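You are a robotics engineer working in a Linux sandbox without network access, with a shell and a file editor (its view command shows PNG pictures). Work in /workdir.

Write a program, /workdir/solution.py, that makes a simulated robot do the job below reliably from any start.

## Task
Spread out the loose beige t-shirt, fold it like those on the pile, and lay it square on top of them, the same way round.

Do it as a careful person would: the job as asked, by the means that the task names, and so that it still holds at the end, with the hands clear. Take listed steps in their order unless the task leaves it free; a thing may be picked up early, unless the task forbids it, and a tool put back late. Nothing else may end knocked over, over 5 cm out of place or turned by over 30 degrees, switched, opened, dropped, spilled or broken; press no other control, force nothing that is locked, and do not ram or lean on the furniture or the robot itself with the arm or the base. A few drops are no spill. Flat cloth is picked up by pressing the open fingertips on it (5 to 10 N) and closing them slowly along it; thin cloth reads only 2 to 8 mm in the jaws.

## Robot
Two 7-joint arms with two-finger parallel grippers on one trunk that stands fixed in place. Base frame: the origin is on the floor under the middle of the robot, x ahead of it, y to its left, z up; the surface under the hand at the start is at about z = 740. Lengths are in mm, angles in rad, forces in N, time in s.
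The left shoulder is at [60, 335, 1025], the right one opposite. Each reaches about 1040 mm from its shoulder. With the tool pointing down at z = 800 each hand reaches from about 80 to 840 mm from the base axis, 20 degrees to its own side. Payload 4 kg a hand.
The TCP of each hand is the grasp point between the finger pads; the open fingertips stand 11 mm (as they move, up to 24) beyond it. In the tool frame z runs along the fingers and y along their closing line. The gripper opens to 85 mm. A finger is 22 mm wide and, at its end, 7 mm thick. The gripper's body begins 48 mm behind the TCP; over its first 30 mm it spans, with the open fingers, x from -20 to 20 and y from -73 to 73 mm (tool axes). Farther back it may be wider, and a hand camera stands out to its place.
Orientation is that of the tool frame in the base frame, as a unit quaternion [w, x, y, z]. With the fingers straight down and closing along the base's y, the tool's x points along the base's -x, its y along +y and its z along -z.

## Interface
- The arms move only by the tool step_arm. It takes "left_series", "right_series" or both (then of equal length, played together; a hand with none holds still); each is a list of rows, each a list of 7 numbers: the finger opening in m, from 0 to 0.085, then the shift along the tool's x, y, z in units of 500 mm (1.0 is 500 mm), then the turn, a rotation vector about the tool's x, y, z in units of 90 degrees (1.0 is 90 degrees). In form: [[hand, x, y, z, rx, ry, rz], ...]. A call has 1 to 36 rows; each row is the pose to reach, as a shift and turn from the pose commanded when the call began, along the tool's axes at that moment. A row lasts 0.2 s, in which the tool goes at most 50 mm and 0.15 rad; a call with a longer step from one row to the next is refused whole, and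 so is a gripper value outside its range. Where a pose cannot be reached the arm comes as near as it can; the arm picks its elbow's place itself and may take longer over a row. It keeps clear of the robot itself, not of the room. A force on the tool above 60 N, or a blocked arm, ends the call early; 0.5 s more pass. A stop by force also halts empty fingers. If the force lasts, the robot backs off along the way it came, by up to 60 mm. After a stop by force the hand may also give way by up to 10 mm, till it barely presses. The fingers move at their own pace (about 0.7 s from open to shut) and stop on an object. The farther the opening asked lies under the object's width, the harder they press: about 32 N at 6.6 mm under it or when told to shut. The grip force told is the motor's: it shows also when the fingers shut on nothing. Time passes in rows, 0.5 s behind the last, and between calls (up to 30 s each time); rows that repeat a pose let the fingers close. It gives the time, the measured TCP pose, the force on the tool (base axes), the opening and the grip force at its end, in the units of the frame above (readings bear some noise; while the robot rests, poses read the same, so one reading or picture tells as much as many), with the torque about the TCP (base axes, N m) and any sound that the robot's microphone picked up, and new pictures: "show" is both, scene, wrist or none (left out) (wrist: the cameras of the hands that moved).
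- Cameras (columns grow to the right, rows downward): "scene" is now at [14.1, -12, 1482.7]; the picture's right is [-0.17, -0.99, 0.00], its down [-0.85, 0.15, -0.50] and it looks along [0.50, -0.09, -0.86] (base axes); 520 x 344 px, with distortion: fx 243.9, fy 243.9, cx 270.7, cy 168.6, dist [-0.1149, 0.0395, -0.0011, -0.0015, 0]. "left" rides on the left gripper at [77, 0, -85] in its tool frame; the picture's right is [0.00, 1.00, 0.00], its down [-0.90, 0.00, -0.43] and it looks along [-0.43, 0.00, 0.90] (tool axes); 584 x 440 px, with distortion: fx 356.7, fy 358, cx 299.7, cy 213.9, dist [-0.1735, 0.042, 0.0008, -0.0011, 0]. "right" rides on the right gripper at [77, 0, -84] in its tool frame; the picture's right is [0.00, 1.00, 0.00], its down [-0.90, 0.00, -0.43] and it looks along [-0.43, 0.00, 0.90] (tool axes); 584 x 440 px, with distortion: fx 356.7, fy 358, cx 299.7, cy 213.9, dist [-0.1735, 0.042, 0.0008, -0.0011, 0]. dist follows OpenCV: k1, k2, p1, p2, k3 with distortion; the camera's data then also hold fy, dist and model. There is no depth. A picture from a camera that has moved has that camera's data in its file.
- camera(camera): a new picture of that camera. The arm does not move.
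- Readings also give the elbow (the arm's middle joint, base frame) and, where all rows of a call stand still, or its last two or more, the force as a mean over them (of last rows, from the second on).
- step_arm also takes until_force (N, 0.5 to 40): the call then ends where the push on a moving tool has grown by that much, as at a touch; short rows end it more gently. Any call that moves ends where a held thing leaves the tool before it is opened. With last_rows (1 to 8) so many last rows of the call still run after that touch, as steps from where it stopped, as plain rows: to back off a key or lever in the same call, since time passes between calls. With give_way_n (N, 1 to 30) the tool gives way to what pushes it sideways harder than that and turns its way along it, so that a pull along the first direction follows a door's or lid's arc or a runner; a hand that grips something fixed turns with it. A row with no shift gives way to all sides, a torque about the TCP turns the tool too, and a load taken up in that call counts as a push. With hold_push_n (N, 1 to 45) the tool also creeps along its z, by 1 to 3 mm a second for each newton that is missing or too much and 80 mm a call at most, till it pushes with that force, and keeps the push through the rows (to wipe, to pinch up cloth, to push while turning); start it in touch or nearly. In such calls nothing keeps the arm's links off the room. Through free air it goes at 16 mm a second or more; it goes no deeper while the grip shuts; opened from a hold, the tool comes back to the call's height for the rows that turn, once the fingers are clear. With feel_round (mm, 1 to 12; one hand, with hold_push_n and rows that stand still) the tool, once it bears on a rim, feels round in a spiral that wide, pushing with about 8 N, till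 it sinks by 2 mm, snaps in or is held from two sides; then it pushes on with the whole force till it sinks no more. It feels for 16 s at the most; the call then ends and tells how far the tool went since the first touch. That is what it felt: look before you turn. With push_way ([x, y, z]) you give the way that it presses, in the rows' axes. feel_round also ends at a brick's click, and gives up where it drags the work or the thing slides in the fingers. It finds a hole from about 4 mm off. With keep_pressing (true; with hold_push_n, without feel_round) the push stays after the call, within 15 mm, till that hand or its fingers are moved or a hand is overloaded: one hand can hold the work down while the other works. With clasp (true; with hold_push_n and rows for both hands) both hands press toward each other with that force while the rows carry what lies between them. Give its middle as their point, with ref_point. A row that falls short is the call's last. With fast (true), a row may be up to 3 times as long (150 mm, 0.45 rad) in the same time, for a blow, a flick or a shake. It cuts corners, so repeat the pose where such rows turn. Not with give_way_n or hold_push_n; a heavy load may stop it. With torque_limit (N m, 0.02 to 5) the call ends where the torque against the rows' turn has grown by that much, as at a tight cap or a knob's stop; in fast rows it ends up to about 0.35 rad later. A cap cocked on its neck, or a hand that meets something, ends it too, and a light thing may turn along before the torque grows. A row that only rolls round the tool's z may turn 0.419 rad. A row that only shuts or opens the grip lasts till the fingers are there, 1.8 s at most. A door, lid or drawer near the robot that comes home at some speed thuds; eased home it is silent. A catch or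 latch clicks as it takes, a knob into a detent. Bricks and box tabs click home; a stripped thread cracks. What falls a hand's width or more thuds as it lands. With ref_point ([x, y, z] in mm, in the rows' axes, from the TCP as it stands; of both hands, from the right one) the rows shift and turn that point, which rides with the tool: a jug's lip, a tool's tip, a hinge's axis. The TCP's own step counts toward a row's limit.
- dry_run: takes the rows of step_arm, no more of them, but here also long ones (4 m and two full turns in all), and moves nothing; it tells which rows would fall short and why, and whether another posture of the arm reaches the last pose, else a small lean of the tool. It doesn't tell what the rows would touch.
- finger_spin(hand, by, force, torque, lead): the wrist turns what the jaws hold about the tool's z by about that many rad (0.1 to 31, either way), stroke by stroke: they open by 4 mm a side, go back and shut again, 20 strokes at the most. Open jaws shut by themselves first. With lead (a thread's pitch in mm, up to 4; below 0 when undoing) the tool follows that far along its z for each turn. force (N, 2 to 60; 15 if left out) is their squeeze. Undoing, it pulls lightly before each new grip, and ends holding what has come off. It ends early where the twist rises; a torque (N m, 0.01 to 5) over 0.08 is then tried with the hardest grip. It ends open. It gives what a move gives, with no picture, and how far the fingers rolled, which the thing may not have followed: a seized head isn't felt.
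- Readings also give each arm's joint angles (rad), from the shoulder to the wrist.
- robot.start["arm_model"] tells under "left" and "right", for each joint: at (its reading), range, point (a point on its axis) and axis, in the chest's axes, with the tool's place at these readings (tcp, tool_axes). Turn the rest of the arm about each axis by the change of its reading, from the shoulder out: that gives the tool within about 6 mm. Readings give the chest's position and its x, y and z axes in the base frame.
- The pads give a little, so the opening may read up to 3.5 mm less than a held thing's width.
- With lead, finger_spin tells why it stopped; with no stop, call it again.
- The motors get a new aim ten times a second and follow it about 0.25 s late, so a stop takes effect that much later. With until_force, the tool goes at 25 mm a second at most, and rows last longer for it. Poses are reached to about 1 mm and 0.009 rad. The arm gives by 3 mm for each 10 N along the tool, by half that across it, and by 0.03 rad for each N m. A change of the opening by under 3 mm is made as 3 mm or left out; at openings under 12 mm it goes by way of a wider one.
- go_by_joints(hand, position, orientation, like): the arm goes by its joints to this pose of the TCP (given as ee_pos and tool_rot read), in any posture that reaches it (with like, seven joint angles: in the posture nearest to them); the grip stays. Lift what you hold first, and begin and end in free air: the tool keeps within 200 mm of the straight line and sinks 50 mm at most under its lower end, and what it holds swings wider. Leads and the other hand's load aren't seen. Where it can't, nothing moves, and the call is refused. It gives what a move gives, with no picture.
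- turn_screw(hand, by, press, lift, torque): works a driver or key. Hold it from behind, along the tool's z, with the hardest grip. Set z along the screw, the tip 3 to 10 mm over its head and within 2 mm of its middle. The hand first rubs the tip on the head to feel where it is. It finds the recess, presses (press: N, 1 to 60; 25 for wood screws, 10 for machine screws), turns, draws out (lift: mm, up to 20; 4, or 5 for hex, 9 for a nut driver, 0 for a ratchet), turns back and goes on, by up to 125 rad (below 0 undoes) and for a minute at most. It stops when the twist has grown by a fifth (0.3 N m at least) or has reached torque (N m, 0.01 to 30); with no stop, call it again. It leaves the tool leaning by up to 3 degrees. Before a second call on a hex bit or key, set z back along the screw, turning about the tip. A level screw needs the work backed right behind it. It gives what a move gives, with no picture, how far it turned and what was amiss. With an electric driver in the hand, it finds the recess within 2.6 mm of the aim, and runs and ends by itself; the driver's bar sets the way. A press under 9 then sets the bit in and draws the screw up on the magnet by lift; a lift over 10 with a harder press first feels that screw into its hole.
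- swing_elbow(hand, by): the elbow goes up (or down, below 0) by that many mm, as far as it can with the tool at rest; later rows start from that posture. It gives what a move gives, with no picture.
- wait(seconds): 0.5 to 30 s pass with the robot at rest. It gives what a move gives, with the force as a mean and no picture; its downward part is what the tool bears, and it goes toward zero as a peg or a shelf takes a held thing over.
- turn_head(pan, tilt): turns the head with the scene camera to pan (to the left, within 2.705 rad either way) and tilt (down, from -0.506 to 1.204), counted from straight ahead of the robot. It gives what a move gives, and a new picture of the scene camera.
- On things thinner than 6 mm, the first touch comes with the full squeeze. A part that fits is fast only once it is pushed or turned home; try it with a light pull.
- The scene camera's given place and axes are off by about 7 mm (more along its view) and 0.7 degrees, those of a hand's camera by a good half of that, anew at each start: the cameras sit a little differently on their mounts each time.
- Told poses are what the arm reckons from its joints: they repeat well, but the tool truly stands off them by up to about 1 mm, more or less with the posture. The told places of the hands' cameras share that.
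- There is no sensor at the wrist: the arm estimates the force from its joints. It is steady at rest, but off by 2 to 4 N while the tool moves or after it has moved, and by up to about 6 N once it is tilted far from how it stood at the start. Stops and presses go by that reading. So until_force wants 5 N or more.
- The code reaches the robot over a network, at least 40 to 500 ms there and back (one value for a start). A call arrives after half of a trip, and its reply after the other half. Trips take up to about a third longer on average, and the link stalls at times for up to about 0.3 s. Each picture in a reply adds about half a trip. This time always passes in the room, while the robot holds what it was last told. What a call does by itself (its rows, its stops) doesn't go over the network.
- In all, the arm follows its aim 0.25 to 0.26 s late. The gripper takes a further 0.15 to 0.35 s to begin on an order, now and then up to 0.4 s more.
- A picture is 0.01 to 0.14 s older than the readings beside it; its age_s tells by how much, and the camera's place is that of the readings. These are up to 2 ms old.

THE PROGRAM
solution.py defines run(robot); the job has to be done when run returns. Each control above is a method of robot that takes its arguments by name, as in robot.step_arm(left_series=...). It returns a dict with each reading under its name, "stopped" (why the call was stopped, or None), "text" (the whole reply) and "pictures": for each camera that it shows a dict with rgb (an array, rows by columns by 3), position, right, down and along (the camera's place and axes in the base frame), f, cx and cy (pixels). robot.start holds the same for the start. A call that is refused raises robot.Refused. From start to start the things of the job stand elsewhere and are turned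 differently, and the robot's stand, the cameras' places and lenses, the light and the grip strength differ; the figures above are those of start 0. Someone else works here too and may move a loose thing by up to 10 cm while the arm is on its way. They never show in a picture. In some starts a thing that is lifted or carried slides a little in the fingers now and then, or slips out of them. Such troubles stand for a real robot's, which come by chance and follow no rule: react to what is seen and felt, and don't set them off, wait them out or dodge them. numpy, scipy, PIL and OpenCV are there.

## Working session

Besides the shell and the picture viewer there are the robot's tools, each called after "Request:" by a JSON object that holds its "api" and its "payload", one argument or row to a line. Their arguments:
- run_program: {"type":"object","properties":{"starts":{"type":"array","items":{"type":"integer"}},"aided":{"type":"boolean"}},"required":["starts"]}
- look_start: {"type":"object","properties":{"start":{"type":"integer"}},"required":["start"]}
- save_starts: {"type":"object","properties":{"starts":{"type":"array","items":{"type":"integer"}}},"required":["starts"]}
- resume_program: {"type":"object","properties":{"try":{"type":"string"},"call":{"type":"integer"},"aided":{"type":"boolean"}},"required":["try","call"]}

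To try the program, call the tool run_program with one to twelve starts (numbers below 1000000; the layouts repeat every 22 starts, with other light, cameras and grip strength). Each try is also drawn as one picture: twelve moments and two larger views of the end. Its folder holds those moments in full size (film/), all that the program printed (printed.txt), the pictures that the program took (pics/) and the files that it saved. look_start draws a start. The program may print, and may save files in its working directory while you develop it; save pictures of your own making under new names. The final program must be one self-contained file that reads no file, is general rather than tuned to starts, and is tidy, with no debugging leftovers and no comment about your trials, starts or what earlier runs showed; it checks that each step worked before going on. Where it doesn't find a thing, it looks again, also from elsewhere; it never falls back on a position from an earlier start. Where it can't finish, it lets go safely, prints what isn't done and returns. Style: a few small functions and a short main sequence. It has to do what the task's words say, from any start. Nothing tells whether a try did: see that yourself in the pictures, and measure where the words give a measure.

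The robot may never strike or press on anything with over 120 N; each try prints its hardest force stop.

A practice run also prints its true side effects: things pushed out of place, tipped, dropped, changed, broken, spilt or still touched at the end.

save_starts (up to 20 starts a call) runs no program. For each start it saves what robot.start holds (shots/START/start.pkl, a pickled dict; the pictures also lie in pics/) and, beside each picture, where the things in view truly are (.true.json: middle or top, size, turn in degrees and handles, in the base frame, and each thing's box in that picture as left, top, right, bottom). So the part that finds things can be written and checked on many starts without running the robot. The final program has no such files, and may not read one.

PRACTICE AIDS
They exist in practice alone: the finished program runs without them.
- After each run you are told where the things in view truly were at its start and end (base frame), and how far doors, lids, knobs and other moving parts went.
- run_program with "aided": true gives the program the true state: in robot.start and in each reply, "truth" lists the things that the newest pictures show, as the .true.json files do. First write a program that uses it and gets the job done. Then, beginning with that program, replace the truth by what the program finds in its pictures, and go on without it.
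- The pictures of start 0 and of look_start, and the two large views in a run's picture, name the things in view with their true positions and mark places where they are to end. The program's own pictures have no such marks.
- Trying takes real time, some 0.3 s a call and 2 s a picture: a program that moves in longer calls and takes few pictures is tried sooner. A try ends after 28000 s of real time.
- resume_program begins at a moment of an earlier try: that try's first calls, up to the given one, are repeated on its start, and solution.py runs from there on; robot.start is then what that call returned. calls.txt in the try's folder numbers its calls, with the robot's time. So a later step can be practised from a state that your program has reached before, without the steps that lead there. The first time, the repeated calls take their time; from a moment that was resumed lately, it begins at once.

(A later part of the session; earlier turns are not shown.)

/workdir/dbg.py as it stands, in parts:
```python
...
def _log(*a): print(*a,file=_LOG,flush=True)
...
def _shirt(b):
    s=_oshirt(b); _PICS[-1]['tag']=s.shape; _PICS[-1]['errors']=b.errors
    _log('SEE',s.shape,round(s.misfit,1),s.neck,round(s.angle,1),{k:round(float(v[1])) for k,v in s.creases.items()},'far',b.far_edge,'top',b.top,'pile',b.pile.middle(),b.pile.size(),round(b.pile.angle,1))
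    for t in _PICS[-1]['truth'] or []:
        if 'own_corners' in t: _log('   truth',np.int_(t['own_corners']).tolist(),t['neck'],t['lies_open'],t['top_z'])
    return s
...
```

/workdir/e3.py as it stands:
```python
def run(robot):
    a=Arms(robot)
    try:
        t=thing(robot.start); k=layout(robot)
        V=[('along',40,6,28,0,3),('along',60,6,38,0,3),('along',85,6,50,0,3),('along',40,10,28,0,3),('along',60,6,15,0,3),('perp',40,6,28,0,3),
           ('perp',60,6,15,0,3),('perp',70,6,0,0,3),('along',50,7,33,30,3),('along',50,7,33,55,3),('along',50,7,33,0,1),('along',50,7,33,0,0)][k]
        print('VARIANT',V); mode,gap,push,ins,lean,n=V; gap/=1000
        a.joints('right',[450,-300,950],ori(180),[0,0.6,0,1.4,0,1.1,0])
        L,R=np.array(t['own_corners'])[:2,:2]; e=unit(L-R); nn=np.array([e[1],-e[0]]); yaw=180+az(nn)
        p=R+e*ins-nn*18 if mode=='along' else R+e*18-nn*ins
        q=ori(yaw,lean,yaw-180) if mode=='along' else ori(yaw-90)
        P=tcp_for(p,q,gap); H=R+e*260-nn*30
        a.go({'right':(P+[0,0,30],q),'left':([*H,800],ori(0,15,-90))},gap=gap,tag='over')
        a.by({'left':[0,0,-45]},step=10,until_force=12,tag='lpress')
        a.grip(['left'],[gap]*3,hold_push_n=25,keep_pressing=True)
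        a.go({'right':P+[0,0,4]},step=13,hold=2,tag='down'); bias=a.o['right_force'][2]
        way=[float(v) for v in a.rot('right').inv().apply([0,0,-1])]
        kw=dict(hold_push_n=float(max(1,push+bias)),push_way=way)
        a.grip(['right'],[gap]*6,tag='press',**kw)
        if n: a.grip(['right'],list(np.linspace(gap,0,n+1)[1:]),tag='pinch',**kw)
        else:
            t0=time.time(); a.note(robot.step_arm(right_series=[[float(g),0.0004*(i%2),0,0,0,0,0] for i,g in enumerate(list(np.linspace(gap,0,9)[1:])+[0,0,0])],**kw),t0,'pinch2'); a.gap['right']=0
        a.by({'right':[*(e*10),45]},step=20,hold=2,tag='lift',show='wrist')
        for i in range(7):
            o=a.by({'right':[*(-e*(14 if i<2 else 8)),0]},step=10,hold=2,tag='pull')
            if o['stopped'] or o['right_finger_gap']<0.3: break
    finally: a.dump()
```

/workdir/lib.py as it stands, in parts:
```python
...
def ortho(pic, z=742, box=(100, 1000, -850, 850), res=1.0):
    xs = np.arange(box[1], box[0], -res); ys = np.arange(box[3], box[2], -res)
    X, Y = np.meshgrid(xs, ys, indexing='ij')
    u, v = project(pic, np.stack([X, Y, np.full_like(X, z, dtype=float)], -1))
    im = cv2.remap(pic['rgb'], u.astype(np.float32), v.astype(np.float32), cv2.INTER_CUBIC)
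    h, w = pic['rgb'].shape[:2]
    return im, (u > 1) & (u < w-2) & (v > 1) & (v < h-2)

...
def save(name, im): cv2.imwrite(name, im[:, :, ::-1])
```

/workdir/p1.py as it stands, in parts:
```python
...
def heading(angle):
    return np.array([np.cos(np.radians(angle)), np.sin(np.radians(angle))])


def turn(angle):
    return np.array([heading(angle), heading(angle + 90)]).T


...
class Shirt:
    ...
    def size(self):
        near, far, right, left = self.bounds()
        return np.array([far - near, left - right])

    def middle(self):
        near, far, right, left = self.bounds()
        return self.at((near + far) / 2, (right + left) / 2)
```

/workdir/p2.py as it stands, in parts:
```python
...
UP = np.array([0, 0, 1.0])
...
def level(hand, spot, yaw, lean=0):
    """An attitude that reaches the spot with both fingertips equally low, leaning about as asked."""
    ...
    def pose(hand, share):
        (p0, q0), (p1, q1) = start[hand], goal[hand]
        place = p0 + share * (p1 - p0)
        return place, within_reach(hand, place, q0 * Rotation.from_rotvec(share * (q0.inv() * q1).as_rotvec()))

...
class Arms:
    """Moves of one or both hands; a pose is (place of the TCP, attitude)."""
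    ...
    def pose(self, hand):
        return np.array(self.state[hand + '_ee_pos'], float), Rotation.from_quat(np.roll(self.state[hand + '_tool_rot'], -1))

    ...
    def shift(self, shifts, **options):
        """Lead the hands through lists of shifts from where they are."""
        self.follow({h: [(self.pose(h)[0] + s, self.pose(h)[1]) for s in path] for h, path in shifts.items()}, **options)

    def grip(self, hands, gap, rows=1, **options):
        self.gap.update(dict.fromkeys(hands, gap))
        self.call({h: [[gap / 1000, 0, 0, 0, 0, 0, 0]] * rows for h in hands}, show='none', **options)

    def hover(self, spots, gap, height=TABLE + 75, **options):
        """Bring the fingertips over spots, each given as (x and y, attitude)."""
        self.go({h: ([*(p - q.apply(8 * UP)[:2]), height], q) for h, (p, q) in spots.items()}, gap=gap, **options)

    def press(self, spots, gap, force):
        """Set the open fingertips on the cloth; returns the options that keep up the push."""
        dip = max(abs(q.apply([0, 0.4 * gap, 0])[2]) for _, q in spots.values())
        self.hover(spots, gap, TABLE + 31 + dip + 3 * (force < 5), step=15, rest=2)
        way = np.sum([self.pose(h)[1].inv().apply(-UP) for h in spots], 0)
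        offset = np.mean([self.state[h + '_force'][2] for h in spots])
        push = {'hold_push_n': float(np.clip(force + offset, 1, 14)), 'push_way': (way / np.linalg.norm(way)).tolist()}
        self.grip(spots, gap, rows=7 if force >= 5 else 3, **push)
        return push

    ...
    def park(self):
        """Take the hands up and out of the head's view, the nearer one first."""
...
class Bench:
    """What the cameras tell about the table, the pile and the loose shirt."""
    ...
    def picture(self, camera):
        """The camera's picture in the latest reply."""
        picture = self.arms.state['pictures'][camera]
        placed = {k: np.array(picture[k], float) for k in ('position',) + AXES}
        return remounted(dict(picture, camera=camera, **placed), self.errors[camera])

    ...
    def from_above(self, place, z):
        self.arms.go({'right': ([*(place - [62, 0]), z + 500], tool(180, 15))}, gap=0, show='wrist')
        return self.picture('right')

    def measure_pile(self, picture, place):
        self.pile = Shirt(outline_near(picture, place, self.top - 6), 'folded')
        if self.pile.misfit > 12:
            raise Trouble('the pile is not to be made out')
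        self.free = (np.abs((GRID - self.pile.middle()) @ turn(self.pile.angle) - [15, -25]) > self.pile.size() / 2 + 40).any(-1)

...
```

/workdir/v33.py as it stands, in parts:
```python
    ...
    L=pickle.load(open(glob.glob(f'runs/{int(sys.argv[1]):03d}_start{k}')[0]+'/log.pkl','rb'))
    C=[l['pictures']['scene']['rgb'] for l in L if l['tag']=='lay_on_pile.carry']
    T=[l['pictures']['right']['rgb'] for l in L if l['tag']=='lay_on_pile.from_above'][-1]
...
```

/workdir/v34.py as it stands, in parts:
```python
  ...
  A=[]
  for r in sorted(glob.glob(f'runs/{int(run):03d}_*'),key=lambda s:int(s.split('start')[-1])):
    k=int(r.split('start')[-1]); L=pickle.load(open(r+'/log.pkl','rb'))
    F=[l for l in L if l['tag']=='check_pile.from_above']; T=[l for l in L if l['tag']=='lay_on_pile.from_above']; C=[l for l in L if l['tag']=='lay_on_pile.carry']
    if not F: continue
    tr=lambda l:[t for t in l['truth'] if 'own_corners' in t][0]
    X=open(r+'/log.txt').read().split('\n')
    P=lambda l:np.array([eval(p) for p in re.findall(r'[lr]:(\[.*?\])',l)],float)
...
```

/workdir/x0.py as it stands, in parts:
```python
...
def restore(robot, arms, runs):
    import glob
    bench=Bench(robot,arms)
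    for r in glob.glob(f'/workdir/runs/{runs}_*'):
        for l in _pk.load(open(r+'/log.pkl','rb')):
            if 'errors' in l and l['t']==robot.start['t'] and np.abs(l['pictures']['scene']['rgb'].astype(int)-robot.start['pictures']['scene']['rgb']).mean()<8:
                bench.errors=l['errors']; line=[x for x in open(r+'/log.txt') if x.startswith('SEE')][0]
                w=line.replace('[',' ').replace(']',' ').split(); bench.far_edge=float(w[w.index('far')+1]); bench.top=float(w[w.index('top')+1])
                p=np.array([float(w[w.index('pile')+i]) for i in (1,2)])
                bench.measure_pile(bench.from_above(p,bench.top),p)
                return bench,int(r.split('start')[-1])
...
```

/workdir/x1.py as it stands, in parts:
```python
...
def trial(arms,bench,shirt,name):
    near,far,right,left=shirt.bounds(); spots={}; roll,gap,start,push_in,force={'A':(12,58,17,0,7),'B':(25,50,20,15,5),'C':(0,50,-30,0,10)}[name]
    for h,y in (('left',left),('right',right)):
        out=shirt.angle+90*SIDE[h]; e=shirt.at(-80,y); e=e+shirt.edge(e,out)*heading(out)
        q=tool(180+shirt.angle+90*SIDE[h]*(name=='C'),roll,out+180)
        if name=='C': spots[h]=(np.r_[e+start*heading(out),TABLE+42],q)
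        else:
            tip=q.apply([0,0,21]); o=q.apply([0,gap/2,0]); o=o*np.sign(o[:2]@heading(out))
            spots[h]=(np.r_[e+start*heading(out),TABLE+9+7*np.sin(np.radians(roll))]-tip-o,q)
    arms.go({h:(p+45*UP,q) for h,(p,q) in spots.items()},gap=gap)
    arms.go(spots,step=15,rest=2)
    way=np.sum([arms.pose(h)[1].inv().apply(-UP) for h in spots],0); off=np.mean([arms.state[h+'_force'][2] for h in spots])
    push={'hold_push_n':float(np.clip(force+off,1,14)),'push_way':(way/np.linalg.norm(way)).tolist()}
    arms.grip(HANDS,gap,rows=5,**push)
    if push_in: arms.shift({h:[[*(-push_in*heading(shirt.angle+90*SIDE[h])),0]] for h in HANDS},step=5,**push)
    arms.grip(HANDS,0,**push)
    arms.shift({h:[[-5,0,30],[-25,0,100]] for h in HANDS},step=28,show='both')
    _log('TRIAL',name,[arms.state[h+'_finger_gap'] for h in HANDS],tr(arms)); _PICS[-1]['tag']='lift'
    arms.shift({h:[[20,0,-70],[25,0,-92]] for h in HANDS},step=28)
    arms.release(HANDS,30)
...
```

View /workdir/pics/s.png

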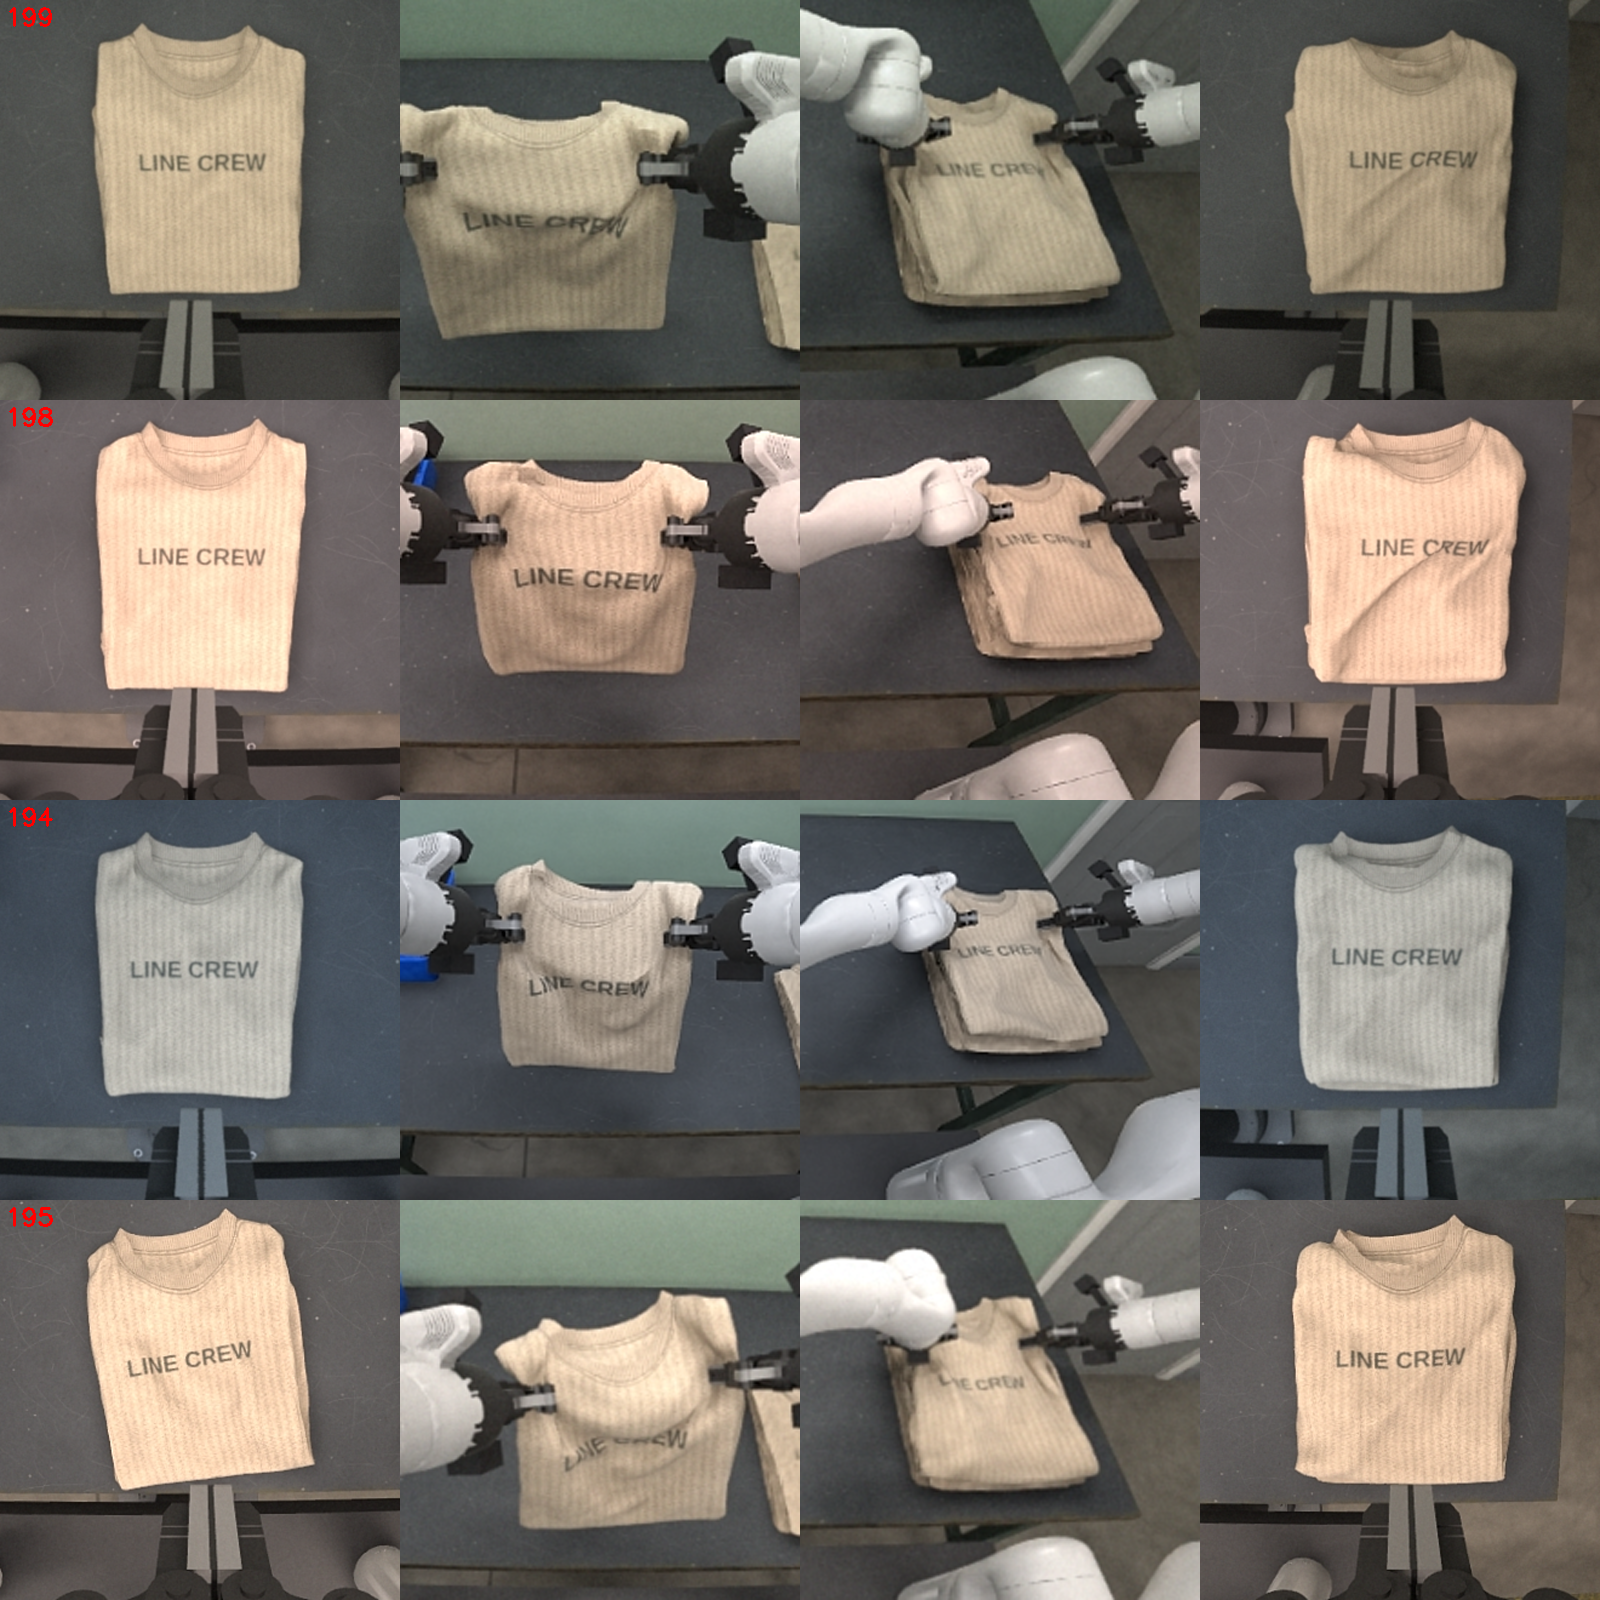

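```bash
cd /workdir && for k in 198 199 194 195 202; do grep -n "lay_on_pile.comb_out.shift\|lay_on_pile.from_above" runs/037_start$k/log.txt | cut -c1-130; done; tail -12 runs/037_start198/calls.txt | cut -c1-150
cat > x5.py <<'E'

# ---- experiment: smoothing on the pile
def restore_laid(robot, arms, runs):
    import glob
    bench=Bench(robot,arms)
    for r in glob.glob(f'/workdir/runs/{runs}_*'):
        X=open(r+'/log.txt').read().split('\n')
        key=f"t={robot.start['t']} "; pos=str(np.round(robot.start['right_ee_pos']).astype(int).tolist())
        if any(key in l and pos in l for l in X):
            L=_pk.load(open(r+'/log.pkl','rb')); bench.errors=[l for l in L if 'errors' in l][-1]['errors']
            w=[x for x in X if x.startswith('SEE')][0].replace('[',' ').replace(']',' ').split()
            bench.far_edge=float(w[w.index('far')+1]); bench.top=float(w[w.index('top')+1]); p=np.array([float(w[w.index('pile')+i]) for i in (1,2)])
            st=arms.state; arms.state=[l for l in L if l['tag']=='lay_on_pile.from_above'][0]; pic=bench.picture('right'); arms.state=st
            bench.measure_pile(pic,p)
            return bench,int(r.split('start')[-1])
PILES=[[469, -594], [419, -444], [419, -494], [469, -494], [419, -494], [419, -494], [419, -494], [419, -494], [419, -494], [419, -394], [419, -494], [469, -594], [419, -494], [419, -544], [419, -544], [419, -394], [419, -494], [419, -494], [469, -594], [419, -494], [419, -544], [419, -494]]
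def look(arms,bench,k,tag):
    bench.from_above(bench.pile.middle(), bench.top + 20); _PICS[-1]['tag']='end'; _PICS[-1]['k']=k; _PICS[-1]['name']=tag
    b=[t for t in arms.state['truth'] if 'own_corners' in t][0]; c=np.array(PILES[k%22],float)
    C=np.array(b['corners']); n=C[np.argsort(C[:,0])[:2]]; n=n[np.argsort(-n[:,1])]
    _log('RES',k,tag,'near l/r %4.0f %4.0f neck %4.0f y %4.0f len %4.0f height %3.0f hem %3.0f %3.0f'%(*(c[0]-186-n[:,0]),b['neck'][0]-c[0]-165,b['neck'][1]-c[1],b['neck'][0]+21-n[:,0].mean(),b['top_z']-779,*(b['neck'][0]-np.array(b['own_corners'])[:2,0])),'near y',(n[:,1]-c[1]).round())
def tug(arms,bench,ys,by,force=4,inset=60,gap=70):
    pile=bench.pile
    for y in ys:
        p=pile.middle()+turn(pile.angle)@[inset-pile.size()[0]/2,y]; q=level('right',p,180+pile.angle)
        spots={'right':(p,q)}
        arms.hover(spots,gap,bench.top+110); arms.hover(spots,gap,bench.top+58,step=15,rest=2)
        way=arms.pose('right')[1].inv().apply(-UP)
        push={'hold_push_n':float(np.clip(force+arms.state['right_force'][2],1,14)),'push_way':way.tolist()}
        arms.grip(spots,gap,rows=7,**push)
        arms.shift({'right':[[*(-by*heading(pile.angle)),0]]},step=5,**push)
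        arms.shift({'right':[70*UP]})
def _main(robot):
    arms=Arms(robot); bench,k=restore_laid(robot,arms,'037'); _log('START',k,_tm.ctime())
    arms.park(); look(arms,bench,k,'before')
    tug(arms,bench,[0],15); look(arms,bench,k,'mid15')
    tug(arms,bench,[0],15); look(arms,bench,k,'mid30')
E
cat p1.py p2.py dbg.py x5.py > solution.py; python -c "import ast;ast.parse(open('solution.py').read())"
```

```text
125:[110] lay_on_pile.from_above t=281.8 real=3 l:[560, 480, 1120] F[0, 0, 0] g30.4 J[-0.3, -0.0, 0.0, 0.3] r:[409, -588, 1265] F[
126:[111] lay_on_pile.from_above t=285.9 real=5 l:[560, 480, 1120] F[0, 0, 0] g30.4 J[-0.3, -0.0, 0.0, 0.3] r:[420, -12, 1262] F[0
137:[122] lay_on_pile.comb_out.shift t=321.8 real=26 l:[527, -416, 871] F[0, -2, 0] g30.0 J[1.0, -0.1, 0.6, -1.4] r:[525, -765, 87
125:[110] lay_on_pile.from_above t=290.5 real=5 l:[560, 480, 1120] F[-1, 2, -2] g30.0 J[-0.3, -0.0, 0.0, 0.3] r:[360, -441, 1262] 
126:[111] lay_on_pile.from_above t=294.4 real=6 l:[560, 480, 1120] F[0, 2, 0] g30.0 J[-0.3, -0.0, 0.0, 0.3] r:[358, 26, 1262] F[0,
136:[121] lay_on_pile.comb_out.shift t=335.1 real=12 l:[477, -259, 870] F[-2, 0, 2] g30.3 J[0.7, -0.5, 1.0, -1.7] r:[483, -613, 87
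125:[110] lay_on_pile.from_above t=296.7 real=3 l:[560, 480, 1120] F[0, 0, -1] g30.4 J[-0.3, -0.0, 0.0, 0.3] r:[410, -593, 1269] F
126:[111] lay_on_pile.from_above t=301.2 real=5 l:[560, 480, 1120] F[-1, 0, -1] g30.4 J[-0.3, -0.0, 0.0, 0.3] r:[429, -16, 1261] F
137:[122] lay_on_pile.comb_out.shift t=341.6 real=18 l:[539, -415, 875] F[0, 0, -1] g30.4 J[1.0, -0.1, 0.6, -1.4] r:[539, -766, 87
125:[110] lay_on_pile.from_above t=271.8 real=3 l:[560, 480, 1119] F[1, 2, -3] g30.0 J[-0.3, -0.0, 0.0, 0.3] r:[356, -493, 1268] F
126:[111] lay_on_pile.from_above t=275.6 real=4 l:[560, 480, 1119] F[0, 3, -2] g30.0 J[-0.3, -0.0, 0.0, 0.3] r:[340, -41, 1260] F[
136:[121] lay_on_pile.comb_out.shift t=309.0 real=28 l:[488, -320, 875] F[0, 2, -3] g30.0 J[0.9, -0.2, -2.6, 1.8] r:[491, -666, 87
125:[110] lay_on_pile.from_above t=286.2 real=3 l:[560, 480, 1120] F[1, -2, 1] g30.0 J[-0.3, -0.0, 0.0, 0.3] r:[361, -490, 1268] F
126:[111] lay_on_pile.from_above t=290.1 real=5 l:[560, 480, 1120] F[2, -2, 0] g30.0 J[-0.3, -0.0, 0.0, 0.3] r:[368, -4, 1263] F[0
136:[121] lay_on_pile.comb_out.shift t=321.7 real=27 l:[487, -314, 874] F[1, -2, -2] g29.5 J[-2.0, -2.8, -0.3, -0.7] r:[491, -663,
120 316.3 s step_arm
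121 318.8 s step_arm
122 321.8 s step_arm
123 324.4 s step_arm
124 328.5 s go_by_joints
125 333.7 s step_arm
126 336.2 s go_by_joints
127 338.7 s step_arm
128 341.0 s step_arm
129 342.6 s step_arm
130 344.8 s step_arm
131 346.3 s go_by_joints
```

Request:
{"api": "resume_program", "payload": {
  "try": "037_start198",
  "call": 122,
  "aided": true
}}

```text
start 198: the program ran to its end; ended at 363 s after 17 calls; force stops 0; side effects: none; picture: runs/038_start198/film.png
truly, at the start (base frame, mm): beige t-shirt middle [467.0, -50.0, 745.0], its own corners (two of the hem, then the upper outer ends) [[486.0, 284.0, 748.0], [712.0, -157.0, 742.0], [431.0, -213.0, 752.0], [531.0, 272.0, 741.0]], the middle of its top edge [656.0, -93.0, 742.0], 54% lying open; folded beige t-shirt middle [469.0, -594.0, 769.0], turned -89.0 degrees; folded beige t-shirt middle [486.0, -589.0, 749.0], turned -91.0 degrees
truly, at the end (base frame, mm): beige t-shirt middle [469.0, -599.0, 793.0], its own corners (two of the hem, then the upper outer ends) [[585.0, -527.0, 781.0], [570.0, -656.0, 793.0], [565.0, -559.0, 801.0], [540.0, -646.0, 794.0]], the middle of its top edge [633.0, -605.0, 781.0], 27% lying open; blue laundry tote middle [745.0, 450.0, 782.0], turned 0.0 degrees
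```

```bash
cd /workdir; ls -t runs | head -2; r=$(ls -t runs | head -1); cut -c1-240 runs/$r/log.txt
```

```text
038_start198
037_start199
START 198 Fri Dec 25 02:05:18 2026
[1] park t=324.6 real=1 l:[527, -416, 870] F[-1, -1, 0] g30.0 J[1.0, -0.1, 0.6, -1.4] r:[560, -480, 1120] F[0, -1, 0] g30.0 J[-0.8, -1.4, 0.9, -0.2] 
[2] park.unfurl t=328.8 real=4 l:[527, -416, 871] F[-1, -1, 0] g30.0 J[1.0, -0.1, 0.6, -1.4] r:[560, -481, 1120] F[0, 0, 0] g30.0 J[-0.3, -0.0, 0.0, 0.3] 
[3] park t=334.0 real=2 l:[562, 479, 1122] F[-1, -1, 0] g30.0 J[-0.6, -0.7, 0.4, 0.1] r:[560, -481, 1120] F[1, 0, 1] g30.0 J[-0.3, -0.0, 0.0, 0.3] 
[4] park.unfurl t=336.5 real=2 l:[561, 480, 1120] F[1, 0, 0] g30.0 J[-0.3, -0.0, 0.0, 0.3] r:[560, -481, 1120] F[1, 0, 1] g30.0 J[-0.3, -0.0, 0.0, 0.3] 
[5] look.from_above t=339.1 real=2 l:[561, 480, 1120] F[0, 1, 0] g30.0 J[-0.3, -0.0, 0.0, 0.3] r:[410, -588, 1284] F[0, 0, 1] g0.0 J[-0.7, 0.1, -0.2, 0.7] 
RES 198 before near l/r  -17  -30 neck   -1 y  -11 len  348 height  47 hem  48  63 near y [ 115. -140.]
[6] tug.hover t=341.7 real=1 l:[561, 480, 1120] F[1, 0, 0] g30.0 J[-0.3, -0.0, 0.0, 0.3] r:[350, -589, 874] F[0, -2, 2] g70.0 J[-0.7, 0.1, -0.0, 0.8] 
[7] tug.hover t=344.2 real=1 l:[561, 480, 1120] F[1, 0, 0] g30.0 J[-0.3, -0.0, 0.0, 0.3] r:[348, -590, 822] F[0, -1, 2] g70.0 J[-0.7, 0.1, -0.1, 0.8] 
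[8] tug.grip t=346.2 real=4 l:[561, 480, 1120] F[1, 0, 0] g30.0 J[-0.3, -0.0, 0.0, 0.3] r:[348, -591, 816] F[0, -1, 1] g70.0 J[-0.7, 0.1, -0.1, 0.8] 
[9] tug.shift t=347.6 real=5 l:[561, 480, 1120] F[1, 0, 0] g30.0 J[-0.3, -0.0, 0.0, 0.3] r:[333, -590, 811] F[1, 0, 0] g70.0 J[-0.7, 0.1, -0.1, 0.8] 
[10] tug.shift t=348.6 real=2 l:[561, 480, 1120] F[0, 0, 0] g30.0 J[-0.3, -0.0, 0.0, 0.3] r:[333, -590, 881] F[-1, -1, 0] g70.0 J[-0.7, 0.1, -0.0, 0.8] 
[11] look.from_above t=351.1 real=2 l:[561, 480, 1120] F[0, 0, 1] g30.0 J[-0.3, -0.0, 0.0, 0.3] r:[408, -590, 1284] F[-1, -1, 2] g0.0 J[-0.7, 0.1, -0.2, 0.7] 
RES 198 mid15 near l/r  -17  -30 neck   -1 y  -11 len  348 height  47 hem  48  63 near y [ 115. -140.]
[12] tug.hover t=353.8 real=2 l:[561, 480, 1120] F[0, 0, 0] g30.0 J[-0.3, -0.0, 0.0, 0.3] r:[350, -590, 874] F[0, 1, 1] g70.0 J[-0.7, 0.1, -0.1, 0.8] 
[13] tug.hover t=355.6 real=1 l:[561, 480, 1120] F[0, 0, 0] g30.0 J[-0.3, -0.0, 0.0, 0.3] r:[349, -590, 822] F[0, -1, 2] g70.0 J[-0.7, 0.1, -0.1, 0.8] 
[14] tug.grip t=357.6 real=4 l:[561, 480, 1120] F[0, 0, 0] g30.0 J[-0.3, -0.0, 0.0, 0.3] r:[349, -590, 814] F[-1, 0, 2] g70.0 J[-0.7, 0.1, -0.1, 0.8] 
[15] tug.shift t=358.9 real=6 l:[561, 480, 1120] F[0, 0, 0] g30.0 J[-0.3, -0.0, 0.0, 0.3] r:[334, -589, 809] F[1, 0, 2] g70.0 J[-0.7, 0.1, -0.1, 0.8] 
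[16] tug.shift t=360.1 real=4 l:[561, 480, 1120] F[0, 0, 0] g30.0 J[-0.3, -0.0, 0.0, 0.3] r:[334, -590, 879] F[1, -1, 1] g70.0 J[-0.7, 0.1, -0.0, 0.8] 
[17] look.from_above t=362.7 real=2 l:[561, 480, 1120] F[0, 0, 0] g30.0 J[-0.3, -0.0, 0.0, 0.3] r:[410, -588, 1283] F[0, -1, 0] g0.0 J[-0.7, 0.1, -0.2, 0.7] 
RES 198 mid30 near l/r  -17  -30 neck   -1 y  -11 len  348 height  47 hem  48  63 near y [ 115. -140.]
```

```bash
cd /workdir && sed -i 's/force=4,inset/force=6,inset/; s/bench.top+58/bench.top+46/; s/arms.park(); look(arms,bench,k,.before.)/arms.park()/' x5.py && cat p1.py p2.py dbg.py x5.py > solution.py; grep -h "^SEE" runs/037_*/log.txt | grep folded | grep -o "top [0-9.]*" | sort | uniq -c
```

```text
      8 top 764.0
     14 top 768.0
      2 top 772.0
```

Request:
{"api": "resume_program", "payload": {
  "try": "037_start198",
  "call": 122,
  "aided": true
}}

```text
start 198: the program ran to its end; ended at 361 s after 16 calls; force stops 0; side effects: none; picture: runs/039_start198/film.png
truly, at the start (base frame, mm): beige t-shirt middle [467.0, -50.0, 745.0], its own corners (two of the hem, then the upper outer ends) [[486.0, 284.0, 748.0], [712.0, -157.0, 742.0], [431.0, -213.0, 752.0], [531.0, 272.0, 741.0]], the middle of its top edge [656.0, -93.0, 742.0], 54% lying open; folded beige t-shirt middle [469.0, -594.0, 769.0], turned -89.0 degrees; folded beige t-shirt middle [486.0, -589.0, 749.0], turned -91.0 degrees
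truly, at the end (base frame, mm): beige t-shirt middle [467.0, -599.0, 793.0], its own corners (two of the hem, then the upper outer ends) [[584.0, -527.0, 782.0], [570.0, -656.0, 792.0], [564.0, -559.0, 800.0], [539.0, -646.0, 794.0]], the middle of its top edge [633.0, -605.0, 781.0], 28% lying open; blue laundry tote middle [745.0, 450.0, 782.0], turned 0.0 degrees
```

```bash
cd /workdir; r=$(ls -t runs | head -1); echo $r; cut -c1-240 runs/$r/log.txt | sed 's/l:\[[^J]*J[^]]*\] //'
cat > v35.py <<'E'
# end pictures of the experiments given by run numbers
import pickle,sys,glob,re
from lib import *
PILES=[[469, -594], [419, -444], [419, -494], [469, -494], [419, -494], [419, -494], [419, -494], [419, -494], [419, -494], [419, -394], [419, -494], [469, -594], [419, -494], [419, -544], [419, -544], [419, -394], [419, -494], [419, -494], [469, -594], [419, -494], [419, -544], [419, -494]]
ims=[]; rel=(-230,230,-200,200); res=1.1
for run in sys.argv[2:]:
  for r in sorted(glob.glob(f'runs/{int(run):03d}_*')):
    k=int(r.split('start')[-1]); c=PILES[k%22]
    for l in pickle.load(open(r+'/log.pkl','rb')):
        if l['tag'] in('end','check_pile.from_above'):
            box=(c[0]+rel[0],c[0]+rel[1],c[1]+rel[2],c[1]+rel[3]); im=np.ascontiguousarray(ortho(l['pictures']['right'],797,box,res)[0])
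            cv2.rectangle(im,(int((rel[3]-143)/res),int((rel[1]-186)/res)),(int((rel[3]+143)/res),int((rel[1]+186)/res)),(0,255,0))
            cv2.putText(im,f"{run} {k} {l.get('name','')}",(5,22),0,.6,(255,0,0),2); ims.append(im)
cols=int(sys.argv[1])
while len(ims)%cols: ims.append(np.zeros_like(ims[0]))
save('pics/s.png',np.vstack([np.hstack(ims[i:i+cols]) for i in range(0,len(ims),cols)]))
E
python v35.py 5 38 39
```

```text
039_start198
START 198 Fri Dec 25 02:07:51 2026
[1] park t=324.6 real=3 r:[560, -480, 1120] F[0, -1, 0] g30.0 J[-0.8, -1.4, 0.9, -0.2] 
[2] park.unfurl t=328.8 real=4 r:[560, -481, 1120] F[0, 0, 0] g30.0 J[-0.3, -0.0, 0.0, 0.3] 
[3] park t=334.0 real=3 r:[560, -481, 1120] F[1, 0, 1] g30.0 J[-0.3, -0.0, 0.0, 0.3] 
[4] park.unfurl t=336.5 real=1 r:[560, -481, 1120] F[1, 0, 1] g30.0 J[-0.3, -0.0, 0.0, 0.3] 
[5] tug.hover t=339.4 real=2 r:[350, -588, 875] F[0, 0, 1] g70.0 J[-0.7, 0.0, -0.0, 0.8] 
[6] tug.hover t=342.2 real=9 r:[348, -589, 809] F[1, 0, 2] g70.0 J[-0.7, 0.0, -0.0, 0.8] 
[7] tug.grip t=344.1 real=12 r:[347, -590, 800] F[0, 0, 3] g70.4 J[-0.7, 0.0, -0.0, 0.8] 
[8] tug.shift t=345.5 real=11 r:[336, -590, 800] F[5, -1, 7] g70.4 J[-0.7, 0.0, -0.0, 0.8] 
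[9] tug.shift t=346.5 real=8 r:[332, -590, 866] F[0, 1, 0] g70.0 J[-0.7, 0.0, -0.0, 0.8] 
[10] look.from_above t=349.2 real=4 r:[409, -591, 1285] F[-1, 0, 1] g0.0 J[-0.7, 0.0, -0.2, 0.7] 
RES 198 mid15 near l/r  -17  -30 neck   -1 y  -11 len  348 height  47 hem  48  63 near y [ 118. -141.]
[11] tug.hover t=351.8 real=2 r:[349, -589, 873] F[0, 0, 2] g70.4 J[-0.7, 0.0, -0.0, 0.8] 
[12] tug.hover t=353.8 real=3 r:[349, -590, 810] F[0, 0, 3] g70.0 J[-0.7, 0.0, -0.0, 0.8] 
[13] tug.grip t=355.8 real=12 r:[349, -591, 800] F[-1, 0, 4] g70.4 J[-0.7, 0.0, -0.0, 0.8] 
[14] tug.shift t=357.3 real=12 r:[338, -591, 799] F[4, 0, 8] g70.8 J[-0.7, 0.0, -0.0, 0.8] 
[15] tug.shift t=358.3 real=6 r:[334, -591, 865] F[0, -1, 0] g70.0 J[-0.7, 0.0, -0.0, 0.8] 
[16] look.from_above t=360.9 real=5 r:[408, -591, 1285] F[0, -1, 1] g0.0 J[-0.8, 0.0, -0.2, 0.7] 
RES 198 mid30 near l/r  -15  -29 neck   -1 y  -11 len  349 height  46 hem  49  63 near y [ 120. -141.]
```

View /workdir/pics/s.png

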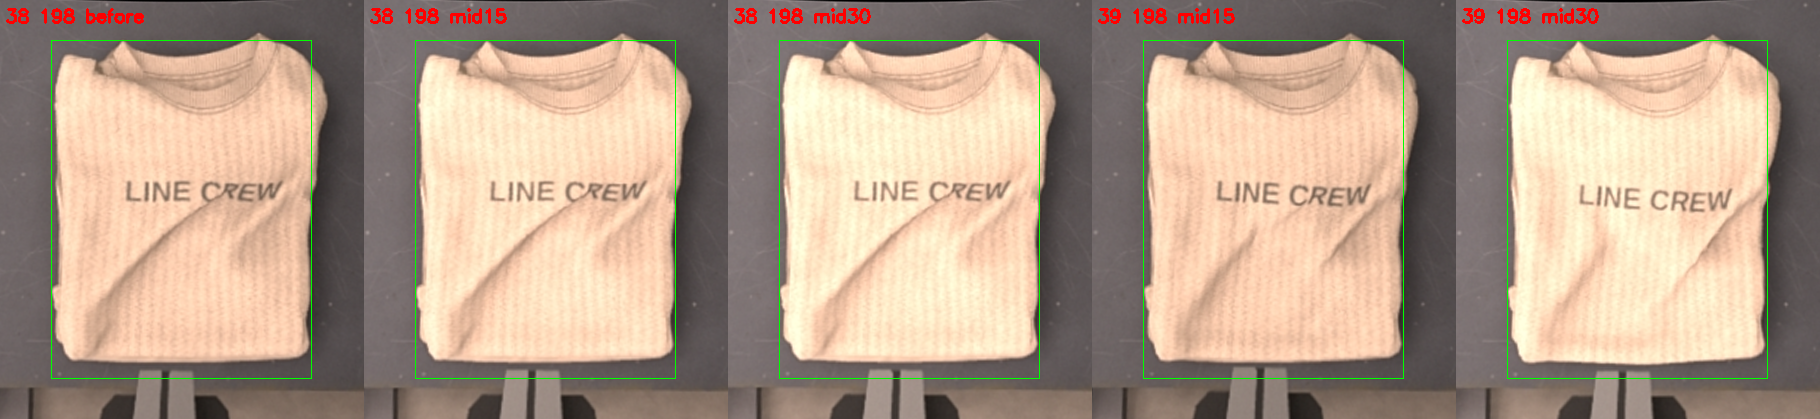

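```bash
cd /workdir && python - <<'E'
s=open('x5.py').read()
s=s[:s.index("    tug(arms,bench,[0],15); look(arms,bench,k,'mid15')")]+"""    tug(arms,bench,[-75,75],28,inset=62,gap=60); look(arms,bench,k,'c28')
    tug(arms,bench,[-75,75],15,inset=40,gap=60); look(arms,bench,k,'c+15')
"""
s=s.replace("bench.top+46","bench.top+42")
open('x5.py','w').write(s)
E
cat p1.py p2.py dbg.py x5.py > solution.py
```

```text
(no output)
```

Request:
{"api": "resume_program", "payload": {
  "try": "037_start198",
  "call": 122,
  "aided": true
}}

```text
start 198: the program ran to its end; ended at 346 s after 9 calls; force stops 0; side effects: none; picture: runs/040_start198/film.png
truly, at the start (base frame, mm): beige t-shirt middle [467.0, -50.0, 745.0], its own corners (two of the hem, then the upper outer ends) [[486.0, 284.0, 748.0], [712.0, -157.0, 742.0], [431.0, -213.0, 752.0], [531.0, 272.0, 741.0]], the middle of its top edge [656.0, -93.0, 742.0], 54% lying open; folded beige t-shirt middle [469.0, -594.0, 769.0], turned -89.0 degrees; folded beige t-shirt middle [486.0, -589.0, 749.0], turned -91.0 degrees
truly, at the end (base frame, mm): beige t-shirt middle [466.0, -599.0, 793.0], its own corners (two of the hem, then the upper outer ends) [[584.0, -527.0, 781.0], [568.0, -657.0, 792.0], [563.0, -560.0, 801.0], [537.0, -646.0, 795.0]], the middle of its top edge [633.0, -607.0, 781.0], 28% lying open; folded beige t-shirt middle [469.0, -594.0, 769.0], turned -89.0 degrees; folded beige t-shirt middle [486.0, -589.0, 749.0], turned -91.0 degrees; blue laundry tote middle [745.0, 450.0, 782.0], turned 0.0 degrees
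```

```bash
cd /workdir; r=$(ls -t runs | head -1); echo $r; cut -c1-240 runs/$r/log.txt | sed 's/l:\[[^J]*J[^]]*\] //' | grep -v park; python v35.py 5 39 40
```

```text
040_start198
START 198 Fri Dec 25 02:11:18 2026
[5] tug.hover t=339.6 real=2 r:[353, -663, 874] F[1, 0, 1] g60.0 J[-0.8, 0.0, -0.0, 0.9] 
[6] tug.hover t=341.6 real=9 r:[351, -666, 808] F[-1, 0, 8] g60.8 J[-0.8, 0.0, -0.0, 0.9] 
[7] tug.grip t=343.6 real=16 r:[352, -668, 806] F[0, -3, 13] g62.0 J[-0.8, 0.0, -0.0, 0.9] 
[8] tug.shift t=345.3 real=17 r:[328, -665, 802] F[7, 1, 12] g62.0 J[-0.9, 0.0, -0.0, 1.0] 
[9] tug.shift t=346.3 real=8 r:[324, -665, 866] F[0, -1, 0] g60.0 J[-0.9, 0.0, -0.0, 0.9] stopped in row 2 (right hand): the held thing left the tool; the commanded pose is now the
CRASH Traceback (most recent call last):
  File "solution.py", line 796, in run
    try: _main(_Robot(robot))
         ~~~~~^^^^^^^^^^^^^^^
  File "solution.py", line 834, in _main
    tug(arms,bench,[-75,75],28,inset=62,gap=60); look(arms,bench,k,'c28')
    ~~~^^^^^^^^^^^^^^^^^^^^^^^^^^^^^^^^^^^^^^^^
  File "solution.py", line 830, in tug
    arms.shift({'right':[70*UP]})
    ~~~~~~~~~~^^^^^^^^^^^^^^^^^^^
  File "solution.py", line 387, in shift
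    self.follow({h: [(self.pose(h)[0] + s, self.pose(h)[1]) for s in path] for h, path in shifts.items()}, **options)
    ~~~~~~~~~~~^^^^^^^^^^^^^^^^^^^^^^^^^^^^^^^^^^^^^^^^^^^^^^^^^^^^^^^^^^^^^^^^^^^^^^^^^^^^^^^^^^^^^^^^^^^^^^^^^^^^^^
  File "solution.py", line 378, in follow
    self.call({h: [self.row(h, *row[h]) for row in now] for h in paths}, show='none' if rows else show, **options)
    ~~~~~~~~~^^^^^^^^^^^^^^^^^^^^^^^^^^^^^^^^^^^^^^^^^^^^^^^^^^^^^^^^^^^^^^^^^^^^^^^^^^^^^^^^^^^^^^^^^^^^^^^^^^^^^
  File "solution.py", line 359, in call
    raise Trouble(self.state['stopped'])
<run_path>.Trouble: stopped in row 2 (right hand): the held thing left the tool; the commanded pose is now the measured one
```

View /workdir/pics/s.png

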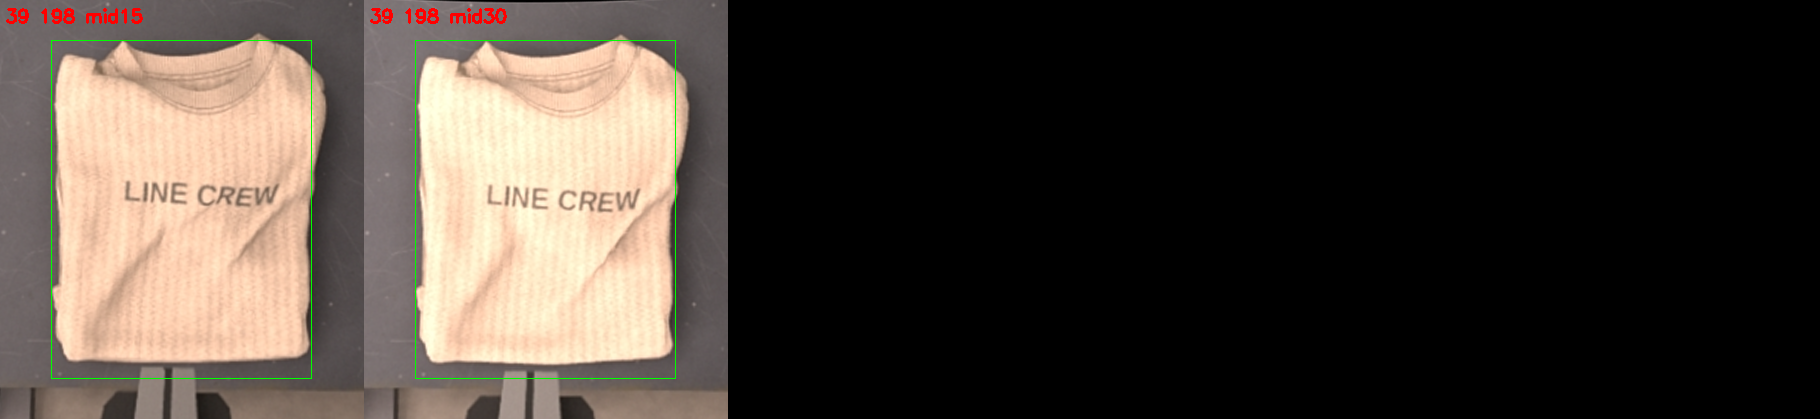

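```bash
cd /workdir && python - <<'E'
s=open('x5.py').read()
s=s.replace("arms.hover(spots,gap,bench.top+110); arms.hover(spots,gap,bench.top+42,step=15,rest=2)","arms.hover(spots,gap,bench.top+110); arms.hover(spots,gap,bench.top+64,step=15,rest=2); off=arms.state['right_force'][2]; arms.hover(spots,gap,bench.top+46,step=15)")
s=s.replace("force+arms.state['right_force'][2]","force+off")
s=s.replace("        arms.shift({'right':[70*UP]})","        with suppress(Trouble): arms.shift({'right':[70*UP]})")
open('x5.py','w').write(s)
E
cat p1.py p2.py dbg.py x5.py > solution.py
```

```text
(no output)
```

Request:
{"api": "resume_program", "payload": {
  "try": "037_start198",
  "call": 122,
  "aided": true
}}

```text
start 198: the program ran to its end; ended at 380 s after 30 calls; force stops 0; side effects: none; picture: runs/041_start198/film.png
truly, at the start (base frame, mm): beige t-shirt middle [467.0, -50.0, 745.0], its own corners (two of the hem, then the upper outer ends) [[486.0, 284.0, 748.0], [712.0, -157.0, 742.0], [431.0, -213.0, 752.0], [531.0, 272.0, 741.0]], the middle of its top edge [656.0, -93.0, 742.0], 54% lying open; folded beige t-shirt middle [469.0, -594.0, 769.0], turned -89.0 degrees; folded beige t-shirt middle [486.0, -589.0, 749.0], turned -91.0 degrees
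truly, at the end (base frame, mm): beige t-shirt middle [460.0, -598.0, 793.0], its own corners (two of the hem, then the upper outer ends) [[579.0, -525.0, 785.0], [567.0, -656.0, 793.0], [555.0, -557.0, 795.0], [535.0, -644.0, 794.0]], the middle of its top edge [631.0, -604.0, 781.0], 28% lying open; blue laundry tote middle [745.0, 450.0, 782.0], turned 0.0 degrees
```

```bash
cd /workdir; r=$(ls -t runs | head -1); echo $r; cut -c1-240 runs/$r/log.txt | sed 's/l:\[[^J]*J[^]]*\] //' | grep -v "park\|hover"; python v35.py 5 39 41
```

```text
041_start198
START 198 Fri Dec 25 02:15:27 2026
[8] tug.grip t=345.1 real=15 r:[351, -666, 809] F[1, 0, 7] g60.8 J[-0.8, 0.1, -0.0, 0.9] 
[9] tug.shift t=346.9 real=23 r:[324, -666, 806] F[2, 0, 5] g60.4 J[-0.9, 0.0, -0.0, 0.9] 
[10] tug.shift t=347.9 real=9 r:[322, -666, 875] F[1, -2, 0] g60.0 J[-0.9, 0.1, -0.0, 0.9] 
[14] tug.grip t=354.0 real=18 r:[351, -515, 809] F[0, 0, 8] g60.4 J[-0.6, 0.0, -0.0, 0.6] 
[15] tug.shift t=355.8 real=20 r:[324, -515, 806] F[3, 1, 5] g60.4 J[-0.6, -0.0, -0.0, 0.7] 
[16] tug.shift t=356.9 real=12 r:[323, -514, 874] F[-1, 0, 0] g60.0 J[-0.6, 0.0, -0.0, 0.6] 
[17] look.from_above t=359.5 real=6 r:[409, -589, 1285] F[1, -1, 1] g0.0 J[-0.7, 0.1, -0.2, 0.7] 
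RES 198 c28 near l/r   -6  -26 neck   -1 y  -10 len  355 height  38 hem  51  65 near y [ 119. -141.]
[21] tug.grip t=366.9 real=19 r:[330, -666, 807] F[1, 0, 6] g60.4 J[-0.8, 0.1, -0.1, 1.0] 
[22] tug.shift t=368.3 real=16 r:[315, -665, 805] F[3, 0, 5] g60.0 J[-0.8, 0.1, -0.1, 1.0] 
[23] tug.shift t=369.2 real=9 r:[315, -665, 874] F[0, 0, 0] g60.0 J[-0.8, 0.1, -0.1, 1.0] 
[27] tug.grip t=375.4 real=14 r:[329, -516, 808] F[1, 0, 5] g60.0 J[-0.6, 0.1, -0.1, 0.7] 
[28] tug.shift t=376.8 real=12 r:[315, -516, 806] F[4, -1, 5] g60.4 J[-0.6, 0.1, -0.1, 0.7] 
[29] tug.shift t=377.8 real=7 r:[313, -516, 876] F[1, -1, 0] g60.0 J[-0.6, 0.1, -0.0, 0.7] 
[30] look.from_above t=380.4 real=5 r:[409, -589, 1284] F[-1, 0, 0] g0.0 J[-0.7, 0.2, -0.2, 0.7] 
RES 198 c+15 near l/r   -2  -25 neck   -3 y  -10 len  356 height  39 hem  52  64 near y [ 117. -141.]
```

View /workdir/pics/s.png

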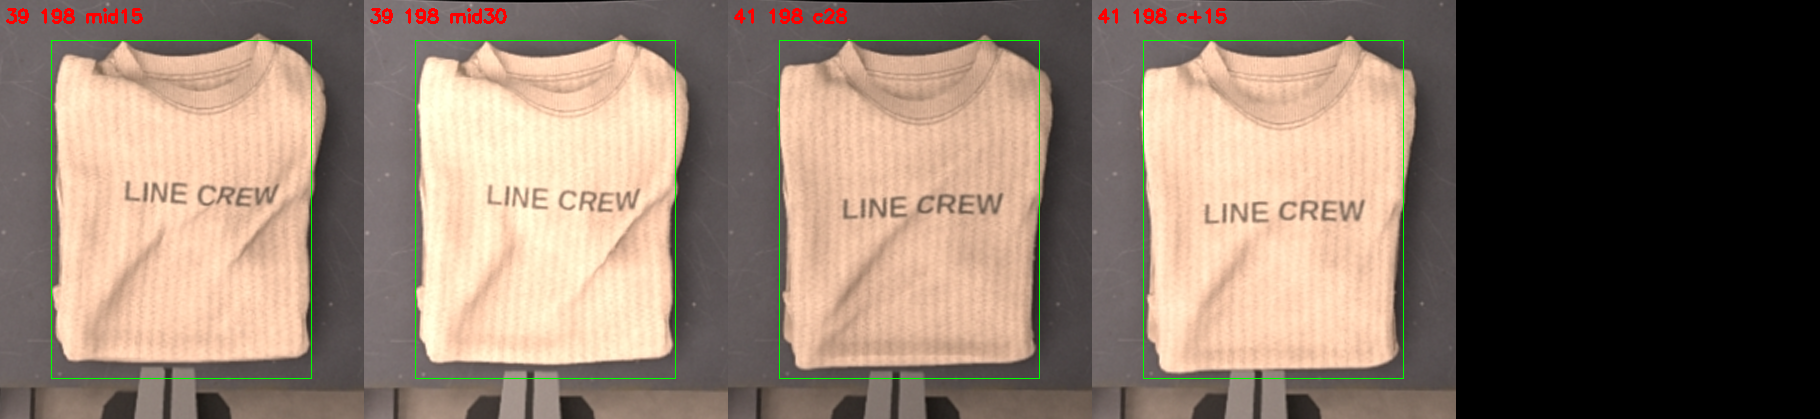

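```bash
cd /workdir && python - <<'E'
s=open('x5.py').read()
s=s[:s.index("    tug(arms,bench,[-75,75],28")]+"""    tug(arms,bench,[-75,75],80,force=4,inset=110,gap=60); look(arms,bench,k,'long80')
    tug(arms,bench,[0],80,force=4,inset=110,gap=60); look(arms,bench,k,'+mid80')
"""
s=s.replace("step=5,**push","step=10,**push").replace("rows=7,**push","rows=3,**push")
open('x5.py','w').write(s)
E
cat p1.py p2.py dbg.py x5.py > solution.py
```

```text
(no output)
```

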